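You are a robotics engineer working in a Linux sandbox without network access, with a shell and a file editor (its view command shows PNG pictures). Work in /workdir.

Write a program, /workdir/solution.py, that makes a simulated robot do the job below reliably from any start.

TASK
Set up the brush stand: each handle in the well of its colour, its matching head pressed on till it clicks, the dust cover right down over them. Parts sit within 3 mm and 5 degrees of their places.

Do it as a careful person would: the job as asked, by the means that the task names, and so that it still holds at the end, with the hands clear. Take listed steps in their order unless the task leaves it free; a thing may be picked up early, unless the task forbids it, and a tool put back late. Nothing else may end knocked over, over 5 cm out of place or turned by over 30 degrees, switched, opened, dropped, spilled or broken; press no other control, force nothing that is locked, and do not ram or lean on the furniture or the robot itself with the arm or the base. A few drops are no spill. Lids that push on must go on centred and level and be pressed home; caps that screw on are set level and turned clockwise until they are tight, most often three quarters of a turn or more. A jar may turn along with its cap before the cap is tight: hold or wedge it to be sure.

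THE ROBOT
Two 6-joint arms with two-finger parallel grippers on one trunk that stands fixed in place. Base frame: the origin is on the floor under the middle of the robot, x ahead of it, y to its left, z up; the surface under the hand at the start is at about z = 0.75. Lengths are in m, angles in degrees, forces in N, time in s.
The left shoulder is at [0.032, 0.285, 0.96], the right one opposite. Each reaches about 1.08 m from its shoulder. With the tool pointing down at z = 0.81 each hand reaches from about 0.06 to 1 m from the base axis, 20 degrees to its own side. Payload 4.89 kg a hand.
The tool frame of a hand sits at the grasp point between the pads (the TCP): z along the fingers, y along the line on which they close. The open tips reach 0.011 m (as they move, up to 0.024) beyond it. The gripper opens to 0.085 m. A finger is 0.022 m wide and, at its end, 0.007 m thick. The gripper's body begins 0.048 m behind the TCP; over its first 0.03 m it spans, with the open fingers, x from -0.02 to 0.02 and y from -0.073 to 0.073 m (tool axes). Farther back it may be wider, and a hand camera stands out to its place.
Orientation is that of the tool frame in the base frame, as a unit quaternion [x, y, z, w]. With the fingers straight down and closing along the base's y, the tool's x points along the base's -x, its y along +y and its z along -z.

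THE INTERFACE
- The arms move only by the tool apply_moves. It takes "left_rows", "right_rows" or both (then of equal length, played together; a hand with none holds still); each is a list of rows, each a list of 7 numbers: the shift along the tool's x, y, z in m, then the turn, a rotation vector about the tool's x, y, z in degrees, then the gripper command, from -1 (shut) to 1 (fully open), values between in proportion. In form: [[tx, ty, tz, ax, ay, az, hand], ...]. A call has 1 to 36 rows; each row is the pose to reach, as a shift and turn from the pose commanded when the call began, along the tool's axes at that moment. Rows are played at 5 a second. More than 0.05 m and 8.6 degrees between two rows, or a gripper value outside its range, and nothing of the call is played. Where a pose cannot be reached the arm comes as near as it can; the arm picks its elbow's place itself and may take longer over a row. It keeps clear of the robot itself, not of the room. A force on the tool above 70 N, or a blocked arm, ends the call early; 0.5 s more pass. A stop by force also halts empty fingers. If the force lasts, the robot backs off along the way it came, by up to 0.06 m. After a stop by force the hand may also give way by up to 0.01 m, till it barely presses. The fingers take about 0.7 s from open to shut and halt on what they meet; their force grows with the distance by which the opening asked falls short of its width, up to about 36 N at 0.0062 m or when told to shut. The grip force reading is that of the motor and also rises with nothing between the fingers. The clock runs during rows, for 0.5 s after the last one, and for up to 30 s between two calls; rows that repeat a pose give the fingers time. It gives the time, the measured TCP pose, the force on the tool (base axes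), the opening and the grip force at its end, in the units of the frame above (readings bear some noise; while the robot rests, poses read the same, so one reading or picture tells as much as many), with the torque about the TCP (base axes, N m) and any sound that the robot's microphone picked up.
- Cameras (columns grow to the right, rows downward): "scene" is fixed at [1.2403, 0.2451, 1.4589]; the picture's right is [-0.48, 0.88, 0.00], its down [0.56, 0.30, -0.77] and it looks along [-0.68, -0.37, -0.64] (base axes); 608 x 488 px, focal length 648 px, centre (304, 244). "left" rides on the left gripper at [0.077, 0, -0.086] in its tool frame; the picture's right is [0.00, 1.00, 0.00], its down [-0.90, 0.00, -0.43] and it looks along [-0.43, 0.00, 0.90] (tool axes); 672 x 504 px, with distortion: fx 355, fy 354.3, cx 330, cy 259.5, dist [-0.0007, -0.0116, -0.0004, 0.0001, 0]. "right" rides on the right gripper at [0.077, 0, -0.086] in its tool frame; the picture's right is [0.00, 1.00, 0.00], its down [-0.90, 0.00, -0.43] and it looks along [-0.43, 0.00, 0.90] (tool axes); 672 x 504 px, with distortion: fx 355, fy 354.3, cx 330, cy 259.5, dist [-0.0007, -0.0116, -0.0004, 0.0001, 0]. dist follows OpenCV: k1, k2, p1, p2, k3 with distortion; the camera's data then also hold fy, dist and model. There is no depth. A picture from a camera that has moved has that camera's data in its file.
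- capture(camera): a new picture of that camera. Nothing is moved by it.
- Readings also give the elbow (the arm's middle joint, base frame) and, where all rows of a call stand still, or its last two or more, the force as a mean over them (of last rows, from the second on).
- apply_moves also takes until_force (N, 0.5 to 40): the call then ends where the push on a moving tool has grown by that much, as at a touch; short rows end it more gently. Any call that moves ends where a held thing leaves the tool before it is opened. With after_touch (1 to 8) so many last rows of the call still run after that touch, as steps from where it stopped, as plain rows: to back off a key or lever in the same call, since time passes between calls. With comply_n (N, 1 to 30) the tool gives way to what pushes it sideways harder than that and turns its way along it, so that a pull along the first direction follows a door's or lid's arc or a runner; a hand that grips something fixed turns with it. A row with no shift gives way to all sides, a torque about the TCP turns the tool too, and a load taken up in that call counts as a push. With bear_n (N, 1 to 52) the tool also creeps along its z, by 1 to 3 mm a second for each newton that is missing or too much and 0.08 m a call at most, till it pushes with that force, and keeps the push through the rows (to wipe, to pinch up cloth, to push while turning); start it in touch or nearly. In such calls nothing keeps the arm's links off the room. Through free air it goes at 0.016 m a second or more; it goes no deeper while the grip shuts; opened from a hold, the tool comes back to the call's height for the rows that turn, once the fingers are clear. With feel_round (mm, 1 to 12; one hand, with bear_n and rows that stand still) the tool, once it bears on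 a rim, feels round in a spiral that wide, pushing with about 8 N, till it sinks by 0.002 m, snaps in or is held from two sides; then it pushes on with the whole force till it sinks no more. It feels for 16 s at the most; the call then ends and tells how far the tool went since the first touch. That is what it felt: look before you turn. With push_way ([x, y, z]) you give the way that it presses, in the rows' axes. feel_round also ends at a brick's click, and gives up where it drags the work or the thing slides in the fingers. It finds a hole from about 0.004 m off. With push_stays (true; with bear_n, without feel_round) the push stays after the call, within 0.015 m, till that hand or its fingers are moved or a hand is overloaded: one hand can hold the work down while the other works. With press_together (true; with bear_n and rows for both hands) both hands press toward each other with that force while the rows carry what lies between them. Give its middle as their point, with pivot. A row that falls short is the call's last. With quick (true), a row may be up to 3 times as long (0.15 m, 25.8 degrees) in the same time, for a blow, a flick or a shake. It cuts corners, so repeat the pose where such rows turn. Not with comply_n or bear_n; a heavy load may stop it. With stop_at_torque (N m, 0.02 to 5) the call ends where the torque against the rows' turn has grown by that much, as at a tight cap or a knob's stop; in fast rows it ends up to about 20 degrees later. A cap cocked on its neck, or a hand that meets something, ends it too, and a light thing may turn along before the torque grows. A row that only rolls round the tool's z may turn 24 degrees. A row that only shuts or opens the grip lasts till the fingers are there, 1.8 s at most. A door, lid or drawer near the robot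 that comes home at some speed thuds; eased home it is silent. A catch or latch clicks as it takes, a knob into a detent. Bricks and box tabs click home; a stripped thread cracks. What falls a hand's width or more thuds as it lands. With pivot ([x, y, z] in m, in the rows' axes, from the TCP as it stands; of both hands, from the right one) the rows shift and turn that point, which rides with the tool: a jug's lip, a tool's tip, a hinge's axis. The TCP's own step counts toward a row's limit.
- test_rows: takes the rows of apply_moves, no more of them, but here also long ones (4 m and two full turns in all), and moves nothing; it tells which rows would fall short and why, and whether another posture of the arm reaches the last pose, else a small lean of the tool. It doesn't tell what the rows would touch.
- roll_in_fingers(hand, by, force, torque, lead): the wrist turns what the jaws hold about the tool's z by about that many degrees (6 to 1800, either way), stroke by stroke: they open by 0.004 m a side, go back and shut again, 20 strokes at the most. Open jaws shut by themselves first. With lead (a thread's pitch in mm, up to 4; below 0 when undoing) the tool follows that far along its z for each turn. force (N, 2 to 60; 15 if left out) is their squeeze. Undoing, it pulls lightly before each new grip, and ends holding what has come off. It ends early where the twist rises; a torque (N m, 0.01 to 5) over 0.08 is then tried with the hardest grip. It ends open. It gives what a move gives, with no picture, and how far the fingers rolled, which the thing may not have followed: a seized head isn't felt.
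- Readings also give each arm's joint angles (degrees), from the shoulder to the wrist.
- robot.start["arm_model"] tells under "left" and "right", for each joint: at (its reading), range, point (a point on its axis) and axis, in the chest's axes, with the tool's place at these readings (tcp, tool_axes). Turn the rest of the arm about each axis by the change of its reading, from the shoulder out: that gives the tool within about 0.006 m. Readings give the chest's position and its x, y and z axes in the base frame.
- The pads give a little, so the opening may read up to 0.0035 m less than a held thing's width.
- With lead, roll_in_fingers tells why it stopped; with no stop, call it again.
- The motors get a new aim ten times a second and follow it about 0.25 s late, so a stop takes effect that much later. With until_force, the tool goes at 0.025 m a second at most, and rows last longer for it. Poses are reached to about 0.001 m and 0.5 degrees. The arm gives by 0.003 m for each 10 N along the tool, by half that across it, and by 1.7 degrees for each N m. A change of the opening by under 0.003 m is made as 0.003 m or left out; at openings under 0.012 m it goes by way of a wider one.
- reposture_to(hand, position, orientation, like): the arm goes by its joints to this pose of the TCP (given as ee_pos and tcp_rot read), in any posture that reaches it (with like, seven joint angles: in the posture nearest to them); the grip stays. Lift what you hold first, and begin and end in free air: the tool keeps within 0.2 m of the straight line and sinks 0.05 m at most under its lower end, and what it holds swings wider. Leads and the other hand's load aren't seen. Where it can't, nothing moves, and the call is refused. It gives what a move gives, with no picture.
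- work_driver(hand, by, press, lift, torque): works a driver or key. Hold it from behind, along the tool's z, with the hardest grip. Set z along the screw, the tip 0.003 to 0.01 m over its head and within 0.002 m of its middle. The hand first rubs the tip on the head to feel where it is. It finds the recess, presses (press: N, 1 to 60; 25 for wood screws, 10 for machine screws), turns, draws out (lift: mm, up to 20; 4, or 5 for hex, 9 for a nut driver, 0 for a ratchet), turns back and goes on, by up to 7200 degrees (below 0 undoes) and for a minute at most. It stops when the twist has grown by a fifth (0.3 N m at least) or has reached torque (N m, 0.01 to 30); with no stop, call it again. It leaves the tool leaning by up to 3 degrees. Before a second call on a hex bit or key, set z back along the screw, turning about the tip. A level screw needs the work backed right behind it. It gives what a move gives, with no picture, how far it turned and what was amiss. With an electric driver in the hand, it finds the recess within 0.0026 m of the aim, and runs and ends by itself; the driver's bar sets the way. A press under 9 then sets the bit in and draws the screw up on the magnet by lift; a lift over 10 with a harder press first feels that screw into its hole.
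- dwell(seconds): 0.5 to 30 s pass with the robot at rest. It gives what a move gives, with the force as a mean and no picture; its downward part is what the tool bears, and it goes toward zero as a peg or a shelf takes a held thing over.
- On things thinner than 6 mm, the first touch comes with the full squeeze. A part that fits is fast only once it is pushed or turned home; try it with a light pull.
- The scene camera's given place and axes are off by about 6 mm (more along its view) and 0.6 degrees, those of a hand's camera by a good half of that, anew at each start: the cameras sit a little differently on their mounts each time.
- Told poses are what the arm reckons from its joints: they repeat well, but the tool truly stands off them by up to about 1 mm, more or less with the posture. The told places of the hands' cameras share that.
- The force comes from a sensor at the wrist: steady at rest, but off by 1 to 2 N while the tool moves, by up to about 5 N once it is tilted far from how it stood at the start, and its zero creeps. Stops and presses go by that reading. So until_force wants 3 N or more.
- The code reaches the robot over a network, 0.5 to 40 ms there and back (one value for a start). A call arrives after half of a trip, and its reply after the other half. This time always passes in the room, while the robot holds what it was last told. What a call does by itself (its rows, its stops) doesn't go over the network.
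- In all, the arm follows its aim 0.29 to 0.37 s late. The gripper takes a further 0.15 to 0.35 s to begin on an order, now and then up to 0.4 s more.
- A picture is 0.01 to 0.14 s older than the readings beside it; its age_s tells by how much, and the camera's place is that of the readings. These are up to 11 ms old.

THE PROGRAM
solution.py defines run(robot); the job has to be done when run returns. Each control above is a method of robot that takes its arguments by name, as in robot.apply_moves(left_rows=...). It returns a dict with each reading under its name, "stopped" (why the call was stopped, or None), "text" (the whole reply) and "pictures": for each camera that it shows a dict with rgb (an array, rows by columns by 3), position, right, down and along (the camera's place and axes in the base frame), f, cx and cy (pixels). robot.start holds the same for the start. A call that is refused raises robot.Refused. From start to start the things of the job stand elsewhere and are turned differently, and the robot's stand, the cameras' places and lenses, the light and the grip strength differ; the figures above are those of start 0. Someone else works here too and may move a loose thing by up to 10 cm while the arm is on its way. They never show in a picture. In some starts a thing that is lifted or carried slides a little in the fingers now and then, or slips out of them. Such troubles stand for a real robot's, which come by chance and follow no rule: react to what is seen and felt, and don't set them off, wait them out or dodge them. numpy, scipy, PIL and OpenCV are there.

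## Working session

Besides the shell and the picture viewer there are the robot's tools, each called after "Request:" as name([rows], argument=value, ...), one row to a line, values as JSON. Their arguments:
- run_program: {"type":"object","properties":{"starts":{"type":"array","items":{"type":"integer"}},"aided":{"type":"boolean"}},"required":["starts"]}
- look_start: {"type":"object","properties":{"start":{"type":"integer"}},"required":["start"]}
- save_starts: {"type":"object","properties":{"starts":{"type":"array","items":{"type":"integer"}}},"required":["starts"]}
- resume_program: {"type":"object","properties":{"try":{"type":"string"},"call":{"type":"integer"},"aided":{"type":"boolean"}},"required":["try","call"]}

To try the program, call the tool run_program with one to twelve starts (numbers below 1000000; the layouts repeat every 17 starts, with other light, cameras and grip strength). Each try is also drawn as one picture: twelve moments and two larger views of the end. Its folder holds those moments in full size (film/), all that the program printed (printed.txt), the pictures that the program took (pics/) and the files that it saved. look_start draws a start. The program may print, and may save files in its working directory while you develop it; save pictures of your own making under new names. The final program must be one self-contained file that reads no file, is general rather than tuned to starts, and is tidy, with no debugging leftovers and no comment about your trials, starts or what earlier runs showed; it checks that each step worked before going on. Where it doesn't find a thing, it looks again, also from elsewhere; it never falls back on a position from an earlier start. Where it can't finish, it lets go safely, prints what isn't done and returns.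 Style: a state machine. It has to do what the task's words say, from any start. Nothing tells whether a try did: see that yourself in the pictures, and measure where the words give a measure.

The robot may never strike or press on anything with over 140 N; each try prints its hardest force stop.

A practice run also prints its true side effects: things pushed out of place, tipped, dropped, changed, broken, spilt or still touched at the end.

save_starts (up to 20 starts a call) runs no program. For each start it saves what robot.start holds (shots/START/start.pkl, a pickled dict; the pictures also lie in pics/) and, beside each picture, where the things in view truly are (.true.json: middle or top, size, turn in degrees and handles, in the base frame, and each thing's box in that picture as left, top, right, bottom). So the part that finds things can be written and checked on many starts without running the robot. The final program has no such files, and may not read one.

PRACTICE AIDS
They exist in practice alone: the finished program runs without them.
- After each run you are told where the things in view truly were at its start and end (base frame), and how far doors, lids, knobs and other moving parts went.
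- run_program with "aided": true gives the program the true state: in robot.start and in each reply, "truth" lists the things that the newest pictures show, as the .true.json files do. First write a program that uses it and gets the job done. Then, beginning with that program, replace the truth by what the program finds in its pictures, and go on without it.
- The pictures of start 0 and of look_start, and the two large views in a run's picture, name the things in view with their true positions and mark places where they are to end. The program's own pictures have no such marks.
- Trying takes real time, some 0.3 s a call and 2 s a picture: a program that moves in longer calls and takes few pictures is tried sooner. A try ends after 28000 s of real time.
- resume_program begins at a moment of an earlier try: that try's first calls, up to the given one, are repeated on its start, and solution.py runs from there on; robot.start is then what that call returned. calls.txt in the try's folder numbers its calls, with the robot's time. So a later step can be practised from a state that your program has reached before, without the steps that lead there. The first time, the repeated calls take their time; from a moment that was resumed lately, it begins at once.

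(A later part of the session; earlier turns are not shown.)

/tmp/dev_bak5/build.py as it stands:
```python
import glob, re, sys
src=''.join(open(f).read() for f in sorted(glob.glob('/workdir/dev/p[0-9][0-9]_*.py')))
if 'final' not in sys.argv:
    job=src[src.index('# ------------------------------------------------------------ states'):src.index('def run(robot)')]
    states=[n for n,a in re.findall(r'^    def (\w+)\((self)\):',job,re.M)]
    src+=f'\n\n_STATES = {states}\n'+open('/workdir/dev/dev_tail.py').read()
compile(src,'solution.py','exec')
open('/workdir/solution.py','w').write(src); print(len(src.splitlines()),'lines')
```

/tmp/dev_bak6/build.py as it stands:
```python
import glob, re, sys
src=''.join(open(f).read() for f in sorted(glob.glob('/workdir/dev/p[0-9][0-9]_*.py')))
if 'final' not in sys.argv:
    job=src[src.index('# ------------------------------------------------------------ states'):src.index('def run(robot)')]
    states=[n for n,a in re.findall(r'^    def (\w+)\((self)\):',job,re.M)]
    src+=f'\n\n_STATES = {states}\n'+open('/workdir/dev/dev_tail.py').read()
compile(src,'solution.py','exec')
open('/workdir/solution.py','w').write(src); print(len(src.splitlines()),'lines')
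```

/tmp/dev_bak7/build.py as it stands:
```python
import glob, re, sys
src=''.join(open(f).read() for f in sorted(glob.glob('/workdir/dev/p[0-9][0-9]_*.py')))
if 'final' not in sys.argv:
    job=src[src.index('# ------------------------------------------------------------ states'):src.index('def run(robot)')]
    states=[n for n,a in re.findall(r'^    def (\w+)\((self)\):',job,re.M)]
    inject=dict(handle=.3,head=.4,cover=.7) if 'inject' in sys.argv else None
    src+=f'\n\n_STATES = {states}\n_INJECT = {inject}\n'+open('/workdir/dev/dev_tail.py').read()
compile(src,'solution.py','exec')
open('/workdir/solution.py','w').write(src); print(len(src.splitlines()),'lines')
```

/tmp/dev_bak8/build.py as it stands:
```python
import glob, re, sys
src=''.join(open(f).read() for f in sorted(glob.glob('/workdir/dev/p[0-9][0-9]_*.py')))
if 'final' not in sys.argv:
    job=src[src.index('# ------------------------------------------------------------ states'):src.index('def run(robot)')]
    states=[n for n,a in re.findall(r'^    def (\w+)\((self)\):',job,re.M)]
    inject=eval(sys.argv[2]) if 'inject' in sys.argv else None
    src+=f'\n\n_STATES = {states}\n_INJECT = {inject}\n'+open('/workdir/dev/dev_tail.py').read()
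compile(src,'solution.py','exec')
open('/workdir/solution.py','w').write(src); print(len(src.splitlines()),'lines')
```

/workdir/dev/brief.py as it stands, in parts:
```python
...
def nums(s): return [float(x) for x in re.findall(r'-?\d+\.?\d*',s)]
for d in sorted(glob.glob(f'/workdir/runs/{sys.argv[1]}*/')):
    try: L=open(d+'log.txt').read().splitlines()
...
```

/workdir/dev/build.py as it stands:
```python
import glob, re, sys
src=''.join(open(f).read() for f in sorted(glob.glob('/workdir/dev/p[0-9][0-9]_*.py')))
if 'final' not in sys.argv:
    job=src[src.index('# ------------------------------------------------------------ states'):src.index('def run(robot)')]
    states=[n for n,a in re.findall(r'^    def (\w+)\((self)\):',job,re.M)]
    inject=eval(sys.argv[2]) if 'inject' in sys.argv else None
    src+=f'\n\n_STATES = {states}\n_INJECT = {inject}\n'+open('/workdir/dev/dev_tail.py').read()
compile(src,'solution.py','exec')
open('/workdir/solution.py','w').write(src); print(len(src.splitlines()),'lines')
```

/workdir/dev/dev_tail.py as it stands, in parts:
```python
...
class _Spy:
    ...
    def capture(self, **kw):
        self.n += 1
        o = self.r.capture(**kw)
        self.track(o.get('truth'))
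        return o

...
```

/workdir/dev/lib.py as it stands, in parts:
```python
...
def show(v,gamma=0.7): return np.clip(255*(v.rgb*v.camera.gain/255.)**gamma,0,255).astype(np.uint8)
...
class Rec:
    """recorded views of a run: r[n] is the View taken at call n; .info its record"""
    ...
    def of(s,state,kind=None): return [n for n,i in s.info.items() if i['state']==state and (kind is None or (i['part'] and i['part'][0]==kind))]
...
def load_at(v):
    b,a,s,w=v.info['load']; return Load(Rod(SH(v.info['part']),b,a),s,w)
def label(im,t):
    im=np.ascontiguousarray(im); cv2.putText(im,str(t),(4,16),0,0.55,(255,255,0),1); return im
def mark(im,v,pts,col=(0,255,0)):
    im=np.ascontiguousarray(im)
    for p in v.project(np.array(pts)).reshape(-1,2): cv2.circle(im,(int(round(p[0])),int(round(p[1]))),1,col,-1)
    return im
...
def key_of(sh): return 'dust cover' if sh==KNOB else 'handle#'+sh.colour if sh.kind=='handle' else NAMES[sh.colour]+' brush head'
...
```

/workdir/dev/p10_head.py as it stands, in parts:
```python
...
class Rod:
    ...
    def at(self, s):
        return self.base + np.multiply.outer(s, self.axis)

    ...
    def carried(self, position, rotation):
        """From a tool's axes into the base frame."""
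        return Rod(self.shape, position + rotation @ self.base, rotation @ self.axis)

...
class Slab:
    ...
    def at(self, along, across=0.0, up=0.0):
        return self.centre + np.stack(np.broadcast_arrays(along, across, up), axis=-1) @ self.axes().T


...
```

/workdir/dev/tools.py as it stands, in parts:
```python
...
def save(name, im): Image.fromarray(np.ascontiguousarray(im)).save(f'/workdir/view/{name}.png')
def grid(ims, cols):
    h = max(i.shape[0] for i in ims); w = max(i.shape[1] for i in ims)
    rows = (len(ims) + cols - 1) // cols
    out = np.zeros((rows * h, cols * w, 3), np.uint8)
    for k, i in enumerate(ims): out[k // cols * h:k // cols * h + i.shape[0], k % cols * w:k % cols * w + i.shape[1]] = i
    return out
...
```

```bash
cd /workdir/runs/021_start3004; awk '$2>440 && $2<620' calls.txt | tr '\n' ';' | sed 's/ s apply_moves/m/g; s/ s capture/ C/g'; echo; ls pics | grep png | tr '\n' ' ' | cut -c1-2600
```

```text
202 442.1m;203 443.4m;204 445.9m;205 447.2m;206 448.7m;207 450.0m;208 454.9m;209 459.2m;210 460.5m;211 463.0m;212 464.2m;213 465.8m;214 467.1m;215 471.9m;216 476.4m;217 477.7m;218 480.2m;219 481.5m;220 483.0m;221 484.2m;222 489.9m;223 491.2m;224 494.7m;225 496.0m;226 498.2m;227 499.5m;228 501.1m;229 502.3m;230 508.0m;231 510.3m;232 516.4m;233 520.1m;234 521.4m;235 522.7m;236 524.8m;237 526.9m;238 531.6m;239 533.3m;240 533.3 C;241 535.6m;242 535.6 C;243 538.0m;244 538.0 C;245 542.5m;246 542.5 C;247 544.9m;248 544.9 C;249 547.2m;250 547.2 C;251 551.5m;252 551.5 C;253 554.0m;254 554.0 C;255 556.5m;256 556.5 C;257 561.7m;258 561.8 C;259 564.3m;260 564.3 C;261 566.2m;262 566.2 C;263 572.7m;264 574.8m;265 574.8 C;266 577.6m;267 579.7m;268 582.0m;269 586.8m;270 588.4m;271 590.5m;272 592.4m;273 597.4m;274 597.4 C;275 599.9m;276 599.9 C;277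 602.6m;278 602.6 C;279 606.6m;280 606.6 C;281 609.1m;282 609.1 C;283 611.0m;284 611.0 C;285 616.0m;286 616.0 C;287 618.7m;288 618.7 C;
000_left.png 000_right.png 000_scene.png 004_right.png 006_right.png 009_right.png 011_right.png 014_right.png 016_right.png 019_right.png 023_left.png 026_left.png 028_left.png 031_left.png 033_left.png 036_left.png 038_left.png 041_left.png 043_left.png 046_left.png 050_right.png 053_right.png 055_right.png 058_right.png 060_right.png 063_right.png 069_right.png 077_right.png 079_right.png 081_right.png 088_right.png 097_left.png 099_left.png 102_left.png 108_left.png 115_left.png 117_left.png 120_left.png 126_left.png 133_left.png 135_left.png 137_left.png 143_left.png 150_left.png 152_left.png 154_left.png 158_right.png 160_right.png 162_right.png 168_right.png 178_right.png 181_right.png 183_right.png 188_right.png 197_right.png 200_right.png 202_right.png 207_right.png 217_right.png 220_right.png 222_right.png 224_right.png 229_right.png 282_right.png 284_right.png 286_right.png 288_right.png 290_right.png 292_right.png 295_right.png 297_right.png 299_right.png 301_right.png 303_right.png 305_right.png 308_right.png 318_right.png 320_right.png 322_right.png 324_right.png 326_right.png 328_right.png 331_right.png 333_right.png 335_right.png 337_right.png 339_right.png 341_right.png 343_right.png 345_right.png 347_right.png 350_left.png 352_left.png 355_left.png 358_right.png 360_right.png 362_right.png 364_right.png 366_right.png 368_right.png 370_right.png 372_right.png 374_right.png 376_right.png 379_right.png 381_right.png 383_right.png 385_right.png 387_right.png 389_right.png 391_right.png 393_right.png 395_right.png 397_right.png 399_right.png 401_right.png 404_right.png 406_right.png 408_right.png 410_right.png 412_right.png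 414_right.png 416_right.png 418_right.png 420_right.png 422_right.png 424_right.png 426_right.png 429_right.png 431_right.png 433_right.png 435_right.png 437_right.png 439_right.png 441_right.png 443_right.png 445_right.png 447_right.png 449_right.png 451_right.png 453_right.png 455_right.png 459_left.png 461_left.png 463_left.png 465_left.png 467_left.png 469_left.png 471_left.png 473_left.png 475_left.png 478_right.png 480_right.png 482_right.png 485_right.png 487_right.png 489_right.png 491_right.png 493_right.png 495_right.png 498_left.png 500_left.png 502_left.png 504_left.png 506_left.png 508_left.png 512_right.png 514_right.png 516_right.png 518_right.png 520_right.png 522_right.png 524_right.png 526_right.png 528_right.png 530_right.png 532_right.png 534_right.png 536_right.png 538_right.png 541_right.png 543_right.png 545_right.png 547_right.png 550_left.png 552_left.png 554_left.png 557_right.png 559_right.png 5
```

```bash
cd /workdir/dev; cat > pp.py <<'E'
"""pp.py RUN n n n ... : grid of the program's pictures"""
import sys,glob,cv2,numpy as np
from PIL import Image
from tools import save,grid
d=glob.glob(f'/workdir/runs/{sys.argv[1]}*')[0]; ims=[]; k=float(sys.argv[2]); cols=int(sys.argv[3])
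for n in sys.argv[4:]:
    f=glob.glob(f'{d}/pics/{int(n):03d}_*.png')[0]; im=np.array(Image.open(f).convert('RGB')); im=np.clip(255*(im/255.)**.7,0,255).astype(np.uint8)
    im=np.ascontiguousarray(cv2.resize(im,None,fx=k,fy=k,interpolation=cv2.INTER_AREA)); cv2.putText(im,n,(4,16),0,.55,(255,255,0),1); ims.append(im)
save('a',grid(ims,cols))
E
python3 pp.py 021_start3004 .62 3 217 220 222 224 229 282 284 286 308; awk '$2>380 && $2<445' ../runs/021_start3004/calls.txt | tr '\n' ';' | sed 's/ s apply_moves/m/g; s/ s capture/ C/g'
```

```text
178 381.2m;179 383.3m;180 387.4m;181 387.4 C;182 390.7m;183 390.7 C;184 393.0m;185 393.0 C;186 396.8m;187 396.8 C;188 399.5m;189 401.6m;190 403.4m;191 409.4m;192 409.4 C;193 410.8m;194 416.0m;195 418.9m;196 424.7m;197 429.0m;198 430.2m;199 431.8m;200 433.0m;201 437.9m;202 442.1m;203 443.4m;
```

View /workdir/view/a.png

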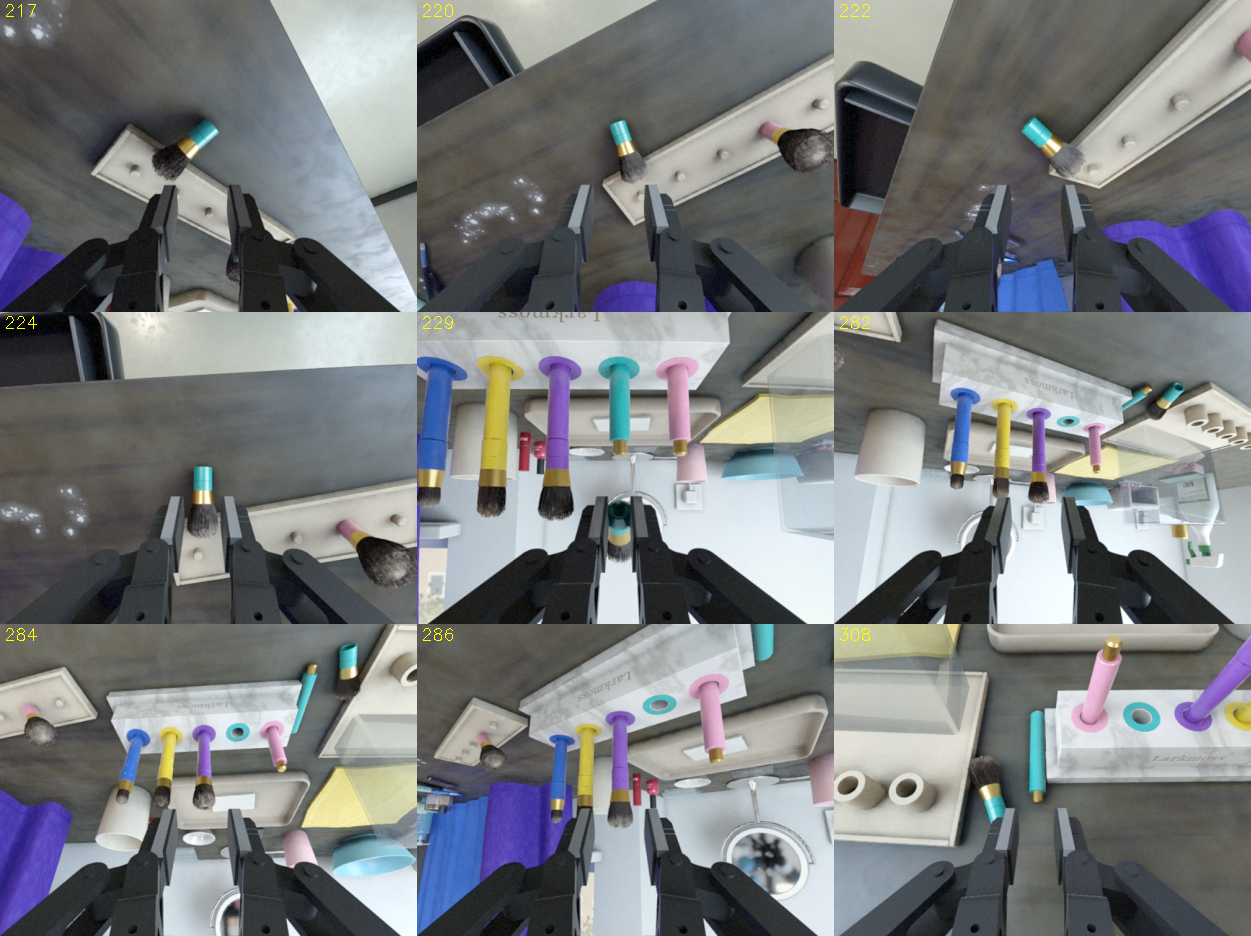

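```bash
cd /workdir/dev; python3 build.py; tail -3 ../solution.py | cut -c1-80; ls ../runs/021_start3010/pics | grep png | tr '\n' ' ' | cut -c1-1500
```

```text
2284 lines
        _REC['cameras'] = {a.hand: vars(a.camera) for a in job.arms}
        open('log.txt', 'w').write("\n".join(_LOG) + "\n")
        pickle.dump(_REC, open('rec.pkl', 'wb'))
000_left.png 000_right.png 000_scene.png 004_right.png 006_right.png 009_right.png 011_right.png 014_right.png 016_right.png 018_right.png 022_left.png 025_left.png 027_left.png 029_left.png 032_left.png 035_left.png 037_left.png 040_left.png 042_left.png 045_left.png 049_right.png 052_right.png 054_right.png 057_right.png 059_right.png 062_right.png 069_right.png 077_right.png 079_right.png 082_right.png 091_right.png 093_right.png 095_right.png 098_right.png 100_right.png 102_right.png 105_right.png 107_right.png 109_right.png 116_right.png 123_right.png 125_right.png 128_right.png 134_right.png 141_right.png 143_right.png 145_right.png 151_right.png 159_right.png 161_right.png 163_right.png 170_right.png 172_right.png 174_right.png 181_right.png 183_right.png 186_right.png 192_right.png 195_right.png 197_right.png 204_right.png 206_right.png 208_right.png 
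```

Request:
run_program(starts=[3004,3010,3003], aided=true)

```text
start 3004: the program ran to its end; ended at 556 s after 273 calls; force stops 0; side effects: none; picture: runs/022_start3004/film.png
truly, at the start (base frame, m): brush stand middle [0.89, -0.021, 0.771], turned -91.0 degrees; brush handle middle [0.843, 0.227, 0.801], turned 86.0 degrees; brush handle middle [0.852, 0.353, 0.801], turned 86.0 degrees; brush handle middle [0.84, 0.186, 0.801], turned 86.0 degrees; brush handle middle [0.846, 0.269, 0.801], turned 86.0 degrees; brush handle middle [0.849, 0.311, 0.801], turned 86.0 degrees; dust cover middle [0.936, 0.263, 0.843], turned 86.0 degrees; powder brush head middle [0.859, -0.224, 0.788], turned 98.0 degrees; blusher brush head middle [0.827, -0.342, 0.766], turned -143.0 degrees; contour brush head middle [0.865, -0.266, 0.782], turned 98.0 degrees; blending brush head middle [0.853, -0.183, 0.781], turned 98.0 degrees; shader brush head middle [0.871, -0.308, 0.778], turned 98.0 degrees
truly, at the end (base frame, m): brush stand middle [0.89, -0.021, 0.771], turned -91.0 degrees; brush handle middle [0.892, 0.055, 0.805], turned 56.0 degrees; brush handle middle [0.891, 0.017, 0.805], turned 85.0 degrees; brush handle middle [0.89, -0.021, 0.805], turned 65.0 degrees; brush handle middle [0.889, -0.059, 0.805], turned 84.0 degrees; brush handle middle [0.888, -0.097, 0.805], turned 89.0 degrees; dust cover middle [0.936, 0.263, 0.843], turned 86.0 degrees; powder brush head middle [0.893, 0.055, 0.87], turned 84.0 degrees; blusher brush head middle [0.891, 0.017, 0.867], turned -158.0 degrees; contour brush head middle [0.89, -0.021, 0.865], turned 77.0 degrees; blending brush head middle [0.855, -0.084, 0.786], turned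 114.0 degrees; shader brush head middle [0.889, -0.097, 0.861], turned 54.0 degrees
truly, parts that move: top desk drawer slides from 0 (shut) to 343 (open) mm: 0 at the start, 0 to 0 on the way, 0 at the end; pencil drawer slides from 0 (shut) to 190 (open) mm: 68 at the start, 68 to 68 on the way, 68 at the end
Not in place: yellow head, dust cover

start 3010: the program ran to its end; ended at 622 s after 295 calls; force stops 0; side effects: none; picture: runs/022_start3010/film.png
truly, at the start (base frame, m): brush stand middle [0.895, -0.106, 0.771], turned 98.0 degrees; brush handle middle [0.776, 0.181, 0.801], turned 89.0 degrees; brush handle middle [0.779, 0.307, 0.801], turned 89.0 degrees; brush handle middle [0.775, 0.139, 0.801], turned 89.0 degrees; brush handle middle [0.777, 0.223, 0.801], turned 89.0 degrees; brush handle middle [0.778, 0.265, 0.801], turned 89.0 degrees; dust cover middle [0.867, 0.221, 0.843], turned 89.0 degrees; powder brush head middle [0.793, -0.223, 0.788], turned 90.0 degrees; blusher brush head middle [0.793, -0.349, 0.785], turned 90.0 degrees; contour brush head middle [0.793, -0.265, 0.782], turned 90.0 degrees; blending brush head middle [0.709, -0.191, 0.757], turned -11.0 degrees; shader brush head middle [0.753, -0.289, 0.757], turned -165.0 degrees; brush head board middle [0.793, -0.265, 0.758], turned -90.0 degrees; handle board middle [0.827, 0.222, 0.765], turned -91.0 degrees; eyebrow pencil cap middle [0.855, -0.573, 0.755], turned 54.0 degrees; pencil drawer middle [0.75, -0.559, 0.691], slid to 0.068 (shut 0.0, open 0.19)
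truly, at the end (base frame, m): brush stand middle [0.895, -0.106, 0.771], turned 98.0 degrees; brush handle middle [0.905, -0.182, 0.805], turned 87.0 degrees; brush handle middle [0.9, -0.143, 0.805], turned 56.0 degrees; brush handle middle [0.895, -0.106, 0.805], turned 87.0 degrees; brush handle middle [0.89, -0.069, 0.805], turned 91.0 degrees; brush handle middle [0.885, -0.031, 0.805], turned 85.0 degrees; dust cover middle [0.895, -0.106, 0.847], turned 98.0 degrees; powder brush head middle [0.905, -0.182, 0.87], turned 106.0 degrees; blusher brush head middle [0.9, -0.143, 0.867], turned 108.0 degrees; contour brush head middle [0.895, -0.106, 0.865], turned 78.0 degrees; blending brush head middle [0.89, -0.068, 0.864], turned -163.0 degrees; shader brush head middle [0.885, -0.031, 0.861], turned -144.0 degrees
truly, parts that move: pencil drawer slides from 0 (shut) to 190 (open) mm: 68 at the start, 68 to 68 on the way, 68 at the end; top desk drawer slides from 0 (shut) to 343 (open) mm: 0 at the start, 0 to 0 on the way, 0 at the end
The brush stand is set up.

start 3003: the program ran to its end; ended at 655 s after 298 calls; force stops 0; side effects: none; picture: runs/022_start3003/film.png
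truly, at the start (base frame, m): brush stand middle [0.865, -0.017, 0.771], turned 107.0 degrees; brush handle middle [0.742, 0.23, 0.801], turned 89.0 degrees; brush handle middle [0.743, 0.356, 0.801], turned 89.0 degrees; brush handle middle [0.741, 0.188, 0.801], turned 89.0 degrees; brush handle middle [0.742, 0.272, 0.801], turned 89.0 degrees; brush handle middle [0.743, 0.314, 0.801], turned 89.0 degrees; dust cover middle [0.832, 0.271, 0.843], turned 89.0 degrees; powder brush head middle [0.734, -0.277, 0.762], turned -94.0 degrees; blusher brush head middle [0.747, -0.422, 0.76], turned 29.0 degrees; contour brush head middle [0.808, -0.3, 0.782], turned 105.0 degrees; blending brush head middle [0.826, -0.201, 0.757], turned 20.0 degrees; shader brush head middle [0.775, -0.366, 0.757], turned 81.0 degrees; handle board middle [0.792, 0.271, 0.765], turned -91.0 degrees; brush head board middle [0.808, -0.3, 0.758], turned -75.0 degrees
truly, at the end (base frame, m): brush stand middle [0.865, -0.017, 0.771], turned 107.0 degrees; brush handle middle [0.886, -0.09, 0.805], turned 95.0 degrees; brush handle middle [0.876, -0.054, 0.805], turned 57.0 degrees; brush handle middle [0.865, -0.017, 0.805], turned 97.0 degrees; brush handle middle [0.854, 0.02, 0.805], turned 76.0 degrees; brush handle middle [0.843, 0.056, 0.805], turned 84.0 degrees; dust cover middle [0.865, -0.017, 0.847], turned 107.0 degrees; powder brush head middle [0.887, -0.09, 0.87], turned -133.0 degrees; blusher brush head middle [0.876, -0.054, 0.868], turned -57.0 degrees; contour brush head middle [0.865, -0.017, 0.865], turned 122.0 degrees; blending brush head middle [0.854, 0.02, 0.863], turned -175.0 degrees; shader brush head middle [0.843, 0.056, 0.86], turned 43.0 degrees
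truly, parts that move: spray bottle trigger turns from 0 (shut) to 20 (open) degrees: -0 at the start, -0 to -0 on the way, -0 at the end; top desk drawer slides from 0 (shut) to 343 (open) mm: 0 at the start, 0 to 0 on the way, 0 at the end; pencil drawer slides from 0 (shut) to 190 (open) mm: 68 at the start, 68 to 68 on the way, 68 at the end
The brush stand is set up.
```

```bash
cd /workdir/runs; sed -n '/locate blue head/,$p' 022_start3004/log.txt | cut -c1-170 | head -120
```

```text
[131] t=263 locate blue head r
    saw blue head err [-0.1  0.7  1. ] tilt 0/0
[135] t=269 take blue head r
    saw blue head err [-0.1  0.7  0.9] tilt 0/0
    [140] TRUE in hand: tool [ 0.2  1.  -0.3] world [-1.   0.4  0.1] tilt 1 (thought 0)
[141] t=280 carry blue head r
[143] t=285 put_in blue head r
    [145] touch 6.0: free off seat [ 0.1 -0.5 12.8] F [1.5 0.  0.7] w 14.0
    [146] touch 6.0: stop off seat [-0.1 -0.1  6.4] F [1.1 0.2 2.5] w 14.0
    [146] TRUE in hand: tool [-0.1  0.3 -0.4] world [-0.3  0.3  0.4] tilt 3 (thought 0)
    [147]  ['heard: snap']
    [147] touch 22.0: free off seat [ 0.9  0.5 -6.4] F [ 1.   0.1 23. ] w 14.0
    [147] TRUE in hand: tool [-4.8  0.9 -3.8] world [0.3 0.9 6.1] tilt 0 (thought 2)
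    [148] TRUE in hand: tool [-4.8  0.1 -3.4] world [0.7 0.1 5.8] tilt 1 (thought 0)
[150] t=306 locate yellow head r
    saw yellow head err [0.4 0.5 0.8] tilt 0/0
[154] t=312 take yellow head r
    saw yellow head err [0.6 0.2 0.4] tilt 0/0
    [159] TRUE in hand: tool [-0.1 -0.2 -0.9] world [-0.6 -0.2  0.6] tilt 0 (thought 0)
[160] t=322 carry yellow head r
    [161] stopped in row 9 (right hand): the held thing left the tool; the comma []
    [161] TRUE in hand: tool [ 49.5 -14.1  47.2] world [ 10.  -14.4 -67.6] tilt 1 (thought 0)
    [161] !! Trouble: the yellow head slipped out of the fingers
[161] t=324 recover yellow head r
[162] t=326 survey yellow head r
    saw yellow head err [ 0.3 -0.8 -0.4] tilt 0/1
[168] t=335 inspect yellow head r
    stand change [-0.2  0.7  0. ] 0.21 err [-0.1 -0.2  0.3] -0.4
[174] t=343 locate purple head r
    saw purple head err [0.1 0.1 1. ] tilt 0/0
[178] t=350 take purple head r
    saw purple head err [0.1 0.1 0.9] tilt 0/0
    [183] TRUE in hand: tool [-0.   0.1 -0.2] world [-0.2 -0.   0.1] tilt 1 (thought 0)
[184] t=361 carry purple head r
[186] t=366 put_in purple head r
    [188] touch 6.0: free off seat [ 0.4 -0.3 12.6] F [1.5 0.  0.6] w 16.3
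    [189] touch 6.0: stop off seat [-0.  0.  7.] F [1.1 0.2 2.4] w 16.3
    [190]  ['heard: snap']
    [190] touch 22.0: free off seat [ 0.4  0.4 -6.5] F [ 1.1 -0.3 22.1] w 14.0
    [190] TRUE in hand: tool [-5.6  0.6 -2.9] world [0.7 0.6 6.3] tilt 0 (thought 2)
    [191] TRUE in hand: tool [-5.3  0.5 -2.9] world [0.7 0.5 6. ] tilt 1 (thought 0)
[193] t=387 locate teal head r
    saw teal head err [ 0.6 -0.2  0.8] tilt 69/68 az -4
[199] t=397 take teal head r
    saw teal head err [ 0.7 -0.4  0.6] tilt 69/68 az -4
    [204] TRUE in hand: tool [ 0.8 -0.2 -0.2] world [-0.7 -0.2  0.4] tilt 68 (thought 69)
[205] t=408 carry teal head r
    [206] TRUE in hand: tool [-0.2  0.5 -0.2] world [-0.   0.5  0.3] tilt 1 (thought 0)
[207] t=414 put_in teal head r
    [209] touch 6.0: free off seat [ 0.3  0.5 12.8] F [1.4 0.5 0.5] w 14.5
    [210] touch 6.0: stop off seat [-0.   0.5  5.9] F [1.2 0.5 2.4] w 14.5
    [211] stopped in row 26 (right hand): the force on the tool changed by as mu ['heard: snap']
    [211] touch 22.0: stop off seat [ 0.5  1.  -4.1] F [2.  0.  4.2] w 14.0
    [211] TRUE in hand: tool [-3.7  0.1 -1.2] world [0.9 0.1 3.8] tilt 1 (thought 1)
[213] t=434 locate pink head r
    saw pink head err [-0.  -0.5  0.5] tilt 0/0
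[217] t=440 take pink head r
    saw pink head err [ 0.  -0.5  0.4] tilt 0/0
    [222] TRUE in hand: tool [0.3 0.5 0.2] world [-0.   0.5 -0.4] tilt 0 (thought 0)
[223] t=450 carry pink head r
[225] t=456 put_in pink head r
    [227] touch 6.0: free off seat [-0.1  0.2 12.6] F [1.1 0.  0.7] w 16.3
    [228] touch 6.0: stop off seat [-0.6  0.4  6.8] F [1.3 0.  2.6] w 16.3
    [229]  ['heard: snap']
    [229] touch 22.0: free off seat [-0.   0.1 -5.7] F [ 1.2  0.4 22.6] w 14.5
    [229] TRUE in hand: tool [-4.4  0.7 -2.4] world [0.6 0.6 5. ] tilt 1 (thought 1)
[232] t=477 locate yellow head r
    saw yellow head err [ 0.1 -0.6 -0.4] tilt 0/1
[236] t=484 take yellow head r
[236] t=484 roll_out yellow head r
    [236] !! Trouble: the right hand has no way to take the yellow head
[236] t=484 recover yellow head r
[236] t=484 survey yellow head r
[236] t=484 locate yellow head r
    saw yellow head err [ 0.1 -0.5 -0.3] tilt 0/1
[240] t=491 take yellow head r
[240] t=491 roll_out yellow head r
    [240] !! Trouble: the right hand has no way to take the yellow head
[240] t=491 recover yellow head r
[240] t=491 survey yellow head r
[240] t=491 locate yellow head r
    saw yellow head err [ 0.1 -0.6 -0.5] tilt 0/1
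[244] t=500 take yellow head r
[244] t=500 roll_out yellow head r
    [244] !! Trouble: the right hand has no way to take the yellow head
[244] t=500 recover yellow head r
[244] t=500 survey yellow head r
[244] t=500 locate yellow head r
    saw yellow head err [ 0.1 -0.6 -0.5] tilt 0/1
[248] t=505 take yellow head r
[248] t=505 roll_out yellow head r
    [248] !! Trouble: the right hand has no way to take the yellow head
[248] t=505 recover yellow head r
[248] t=505 survey yellow head r
[248] t=505 locate yellow head r
    saw yellow head err [ 0.3 -0.3 -0.6] tilt 0/1
[252] t=514 take yellow head r
[252] t=514 roll_out yellow head r
    [252] !! Trouble: the right hand has no way to take the yellow head
[252] t=514 recover yellow head r
[252] t=514 survey yellow head r
[252] t=514 locate yellow head r
    saw yellow head err [ 0.  -0.5 -0.4] tilt 0/1
[256] t=521 take yellow head r
[256] t=521 roll_out yellow head r
    [256] !! Trouble: the right hand has no way to take the yellow head
[256] t=521 recover yellow head r
[256] t=521 survey yellow head r
[256] t=521 locate yellow head r
    saw yellow head err [ 0.3 -0.7 -0.5] tilt 0/1
[260] t=528 take yellow head r
[260] t=528 roll_out yellow head r
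    [260] !! Trouble: the right hand has no way to take the yellow head
[260] t=528 recover yellow head r
[260] t=528 survey yellow head r
[260] t=528 locate yellow head r
    saw yellow head err [ 0.  -0.7 -0.4] tilt 0/1
[264] t=537 take yellow head r
[264] t=537 roll_out yellow head r
    [264] !! Trouble: the right hand has no way to take the yellow head
```

```bash
cd /workdir/dev; python3 pp.py 021_start3010 .62 3 91 93 95 159 161 163 170 172 174; awk '$1>135' ../runs/021_start3010/calls.txt | tr '\n' ';' | sed 's/ s apply_moves/m/g; s/ s capture/ C/g'; grep -n "!!\|heard\|stopped in" ../runs/022_start3010/log.txt ../runs/022_start3003/log.txt | grep -v snap | cut -c1-200
```

```text
136 272.8m;137 275.9m;138 276.0 C;139 278.5m;140 278.5 C;141 280.8m;142 280.8 C;143 284.7m;144 290.0m;145 291.7m;146 293.6m;147 296.7m;148 296.7 C;149 299.6m;150 299.6 C;151 301.9m;152 302.0 C;153 306.3m;154 311.6m;155 313.3m;156 315.0m;157 317.0m;158 317.0 C;159 319.9m;160 319.9 C;161 322.7m;162 322.7 C;163 326.6m;164 332.1m;165 333.8m;166 335.5m;167 337.9m;168 338.0 C;169 340.9m;170 340.9 C;171 343.8m;172 343.8 C;173 348.1m;174 353.6m;175 359.6m;../runs/022_start3010/log.txt:35:    [86] stopped in row 7 (right hand): the held thing left the tool; the comma []
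../runs/022_start3010/log.txt:37:    [86] !! Trouble: the yellow handle slipped out of the fingers
```

View /workdir/view/a.png

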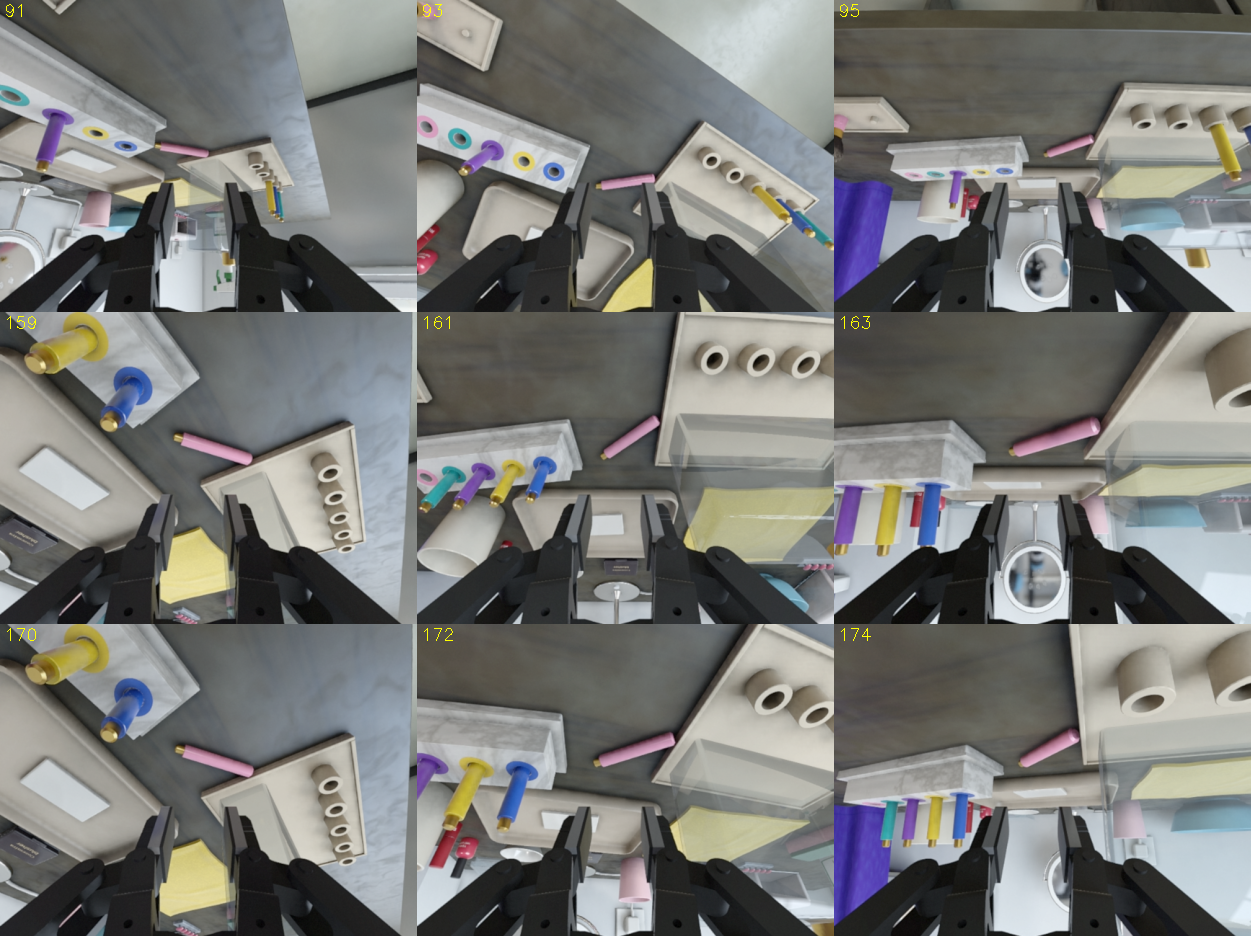

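```bash
cd /workdir; cat > solution.py <<'E'
import numpy as np
def run(robot):
    s = robot.start
    print({k: s[k] for k in ('right_ee_pos', 'right_force', 'right_gripper_width', 'stopped')}, [l for l in s['text'].splitlines() if 'heard' in l])
    o = robot.capture(camera='right')
    for t in o['truth']:
        if t['name'].startswith('blusher') or (t['name'] == 'brush handle' and abs(t['centre'][1] - .017) < .015):
            print(t['name'], t['centre'], t.get('tilt'), t.get('yaw'))
E
```

```text
(no output)
```

Request:
resume_program(try="021_start3004", call=195, aided=true)

```text
start 3004: the program ran to its end; ended at 419 s after 1 calls; force stops 0; side effects: bs teal head is still touched; picture: runs/023_start3004/film.png
truly, at the start (base frame, m): brush stand middle [0.89, -0.021, 0.771], turned -91.0 degrees; brush handle middle [0.843, 0.227, 0.801], turned 86.0 degrees; brush handle middle [0.852, 0.353, 0.801], turned 86.0 degrees; brush handle middle [0.84, 0.186, 0.801], turned 86.0 degrees; brush handle middle [0.846, 0.269, 0.801], turned 86.0 degrees; brush handle middle [0.849, 0.311, 0.801], turned 86.0 degrees; dust cover middle [0.936, 0.263, 0.843], turned 86.0 degrees; powder brush head middle [0.859, -0.224, 0.788], turned 98.0 degrees; blusher brush head middle [0.827, -0.342, 0.766], turned -143.0 degrees; contour brush head middle [0.865, -0.266, 0.782], turned 98.0 degrees; blending brush head middle [0.853, -0.183, 0.781], turned 98.0 degrees; shader brush head middle [0.871, -0.308, 0.778], turned 98.0 degrees
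truly, at the end (base frame, m): brush stand middle [0.89, -0.021, 0.771], turned -91.0 degrees; brush handle middle [0.891, 0.055, 0.805], turned 56.0 degrees; brush handle middle [0.891, 0.018, 0.805], turned 86.0 degrees; brush handle middle [0.889, -0.021, 0.805], turned 55.0 degrees; brush handle middle [0.888, -0.059, 0.805], turned 78.0 degrees; brush handle middle [0.888, -0.097, 0.805], turned 79.0 degrees; dust cover middle [0.936, 0.263, 0.843], turned 86.0 degrees; powder brush head middle [0.863, -0.207, 0.786], turned 103.0 degrees; blusher brush head middle [0.907, 0.017, 0.871], turned -152.0 degrees; contour brush head middle [0.89, -0.021, 0.865], turned 77.0 degrees; blending brush head middle [0.889, -0.059, 0.864], turned 131.0 degrees; shader brush head middle [0.888, -0.097, 0.861], turned 42.0 degrees; swatch tile middle [1.095, 0.02, 0.757], turned -86.0 degrees; vanity tray middle [1.095, 0.02, 0.761], turned -90.0 degrees; handle board middle [0.896, 0.266, 0.765], turned -94.0 degrees; brush pot middle [1.065, -0.175, 0.798], turned -90.0 degrees
truly, parts that move: top desk drawer slides from 0 (shut) to 343 (open) mm: 0 at the start, 0 to 0 on the way, 0 at the end; pencil drawer slides from 0 (shut) to 190 (open) mm: 68 at the start, 68 to 68 on the way, 68 at the end
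{'right_ee_pos': [0.8716, 0.0172, 0.866], 'right_force': [1.4, 0.0, 1.7], 'right_gripper_width': 0.0136, 'stopped': "stopped in row 12 (right hand): the force on the tool changed by as much as was asked; the commanded pose now lies on the row's line, as far along as the tool got"} []
brush handle [0.891, 0.018, 0.805] 0 86.0
blusher brush head [0.907, 0.017, 0.871] 52 -152.0
```

Request:
resume_program(try="021_start3004", call=192, aided=true)

```text
start 3004: the program ran to its end; ended at 409 s after 1 calls; force stops 0; side effects: bs teal head is still touched; picture: runs/024_start3004/film.png
truly, at the start (base frame, m): brush stand middle [0.89, -0.021, 0.771], turned -91.0 degrees; brush handle middle [0.843, 0.227, 0.801], turned 86.0 degrees; brush handle middle [0.852, 0.353, 0.801], turned 86.0 degrees; brush handle middle [0.84, 0.186, 0.801], turned 86.0 degrees; brush handle middle [0.846, 0.269, 0.801], turned 86.0 degrees; brush handle middle [0.849, 0.311, 0.801], turned 86.0 degrees; dust cover middle [0.936, 0.263, 0.843], turned 86.0 degrees; powder brush head middle [0.859, -0.224, 0.788], turned 98.0 degrees; blusher brush head middle [0.827, -0.342, 0.766], turned -143.0 degrees; contour brush head middle [0.865, -0.266, 0.782], turned 98.0 degrees; blending brush head middle [0.853, -0.183, 0.781], turned 98.0 degrees; shader brush head middle [0.871, -0.308, 0.778], turned 98.0 degrees
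truly, at the end (base frame, m): brush stand middle [0.89, -0.021, 0.771], turned -91.0 degrees; brush handle middle [0.891, 0.055, 0.805], turned 56.0 degrees; brush handle middle [0.891, 0.017, 0.805], turned 86.0 degrees; brush handle middle [0.889, -0.021, 0.805], turned 55.0 degrees; brush handle middle [0.888, -0.059, 0.805], turned 78.0 degrees; brush handle middle [0.888, -0.097, 0.805], turned 79.0 degrees; dust cover middle [0.936, 0.263, 0.843], turned 86.0 degrees; powder brush head middle [0.863, -0.207, 0.786], turned 103.0 degrees; blusher brush head middle [0.907, 0.017, 0.899], turned -152.0 degrees; contour brush head middle [0.89, -0.021, 0.865], turned 77.0 degrees; blending brush head middle [0.889, -0.059, 0.864], turned 131.0 degrees; shader brush head middle [0.888, -0.097, 0.861], turned 42.0 degrees; swatch tile middle [1.095, 0.02, 0.757], turned -86.0 degrees; vanity tray middle [1.095, 0.02, 0.761], turned -90.0 degrees; handle board middle [0.896, 0.266, 0.765], turned -94.0 degrees; brush pot middle [1.065, -0.175, 0.798], turned -90.0 degrees
truly, parts that move: top desk drawer slides from 0 (shut) to 343 (open) mm: 0 at the start, 0 to 0 on the way, 0 at the end; pencil drawer slides from 0 (shut) to 190 (open) mm: 68 at the start, 68 to 68 on the way, 68 at the end
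{'right_ee_pos': [0.8717, 0.0164, 0.8939], 'right_force': [1.1, 0.2, 0.2], 'right_gripper_width': 0.0136, 'stopped': None} []
brush handle [0.891, 0.017, 0.805] 0 86.0
blusher brush head [0.907, 0.017, 0.899] 52 -152.0
```

```bash
cd /workdir/dev; cat > t_held.py <<'E'
from lib import *
ims=[]
def crop(im,t):
    return label(cv2.resize(im[250:450,260:400],None,fx=1.5,fy=1.5,interpolation=cv2.INTER_CUBIC),t)
im=np.array(Image.open('/workdir/runs/021_start3004/pics/229_right.png').convert('RGB')); ims.append(crop(np.uint8(255*(im/255.)**.6),'BAD'))
for run in ['022_start3004','022_start3010','022_start3003']:
    r=Rec(run)
    for n in r.of('carry','head'):
        v=r[n]; L=load_at(v); rod=L.rod.carried(v.position,v.rotation); sh=rod.shape
        im=mark(show(v,.6),v,rod.at([0,sh.body_end,sh.gold_end,sh.length])); ims.append(crop(im,f"{sh.colour} {v.info['truth'][key_of(sh)]['tilt']}"))
save('a',grid(ims[:18],6))
E
python3 t_held.py
```

```text
(no output)
```

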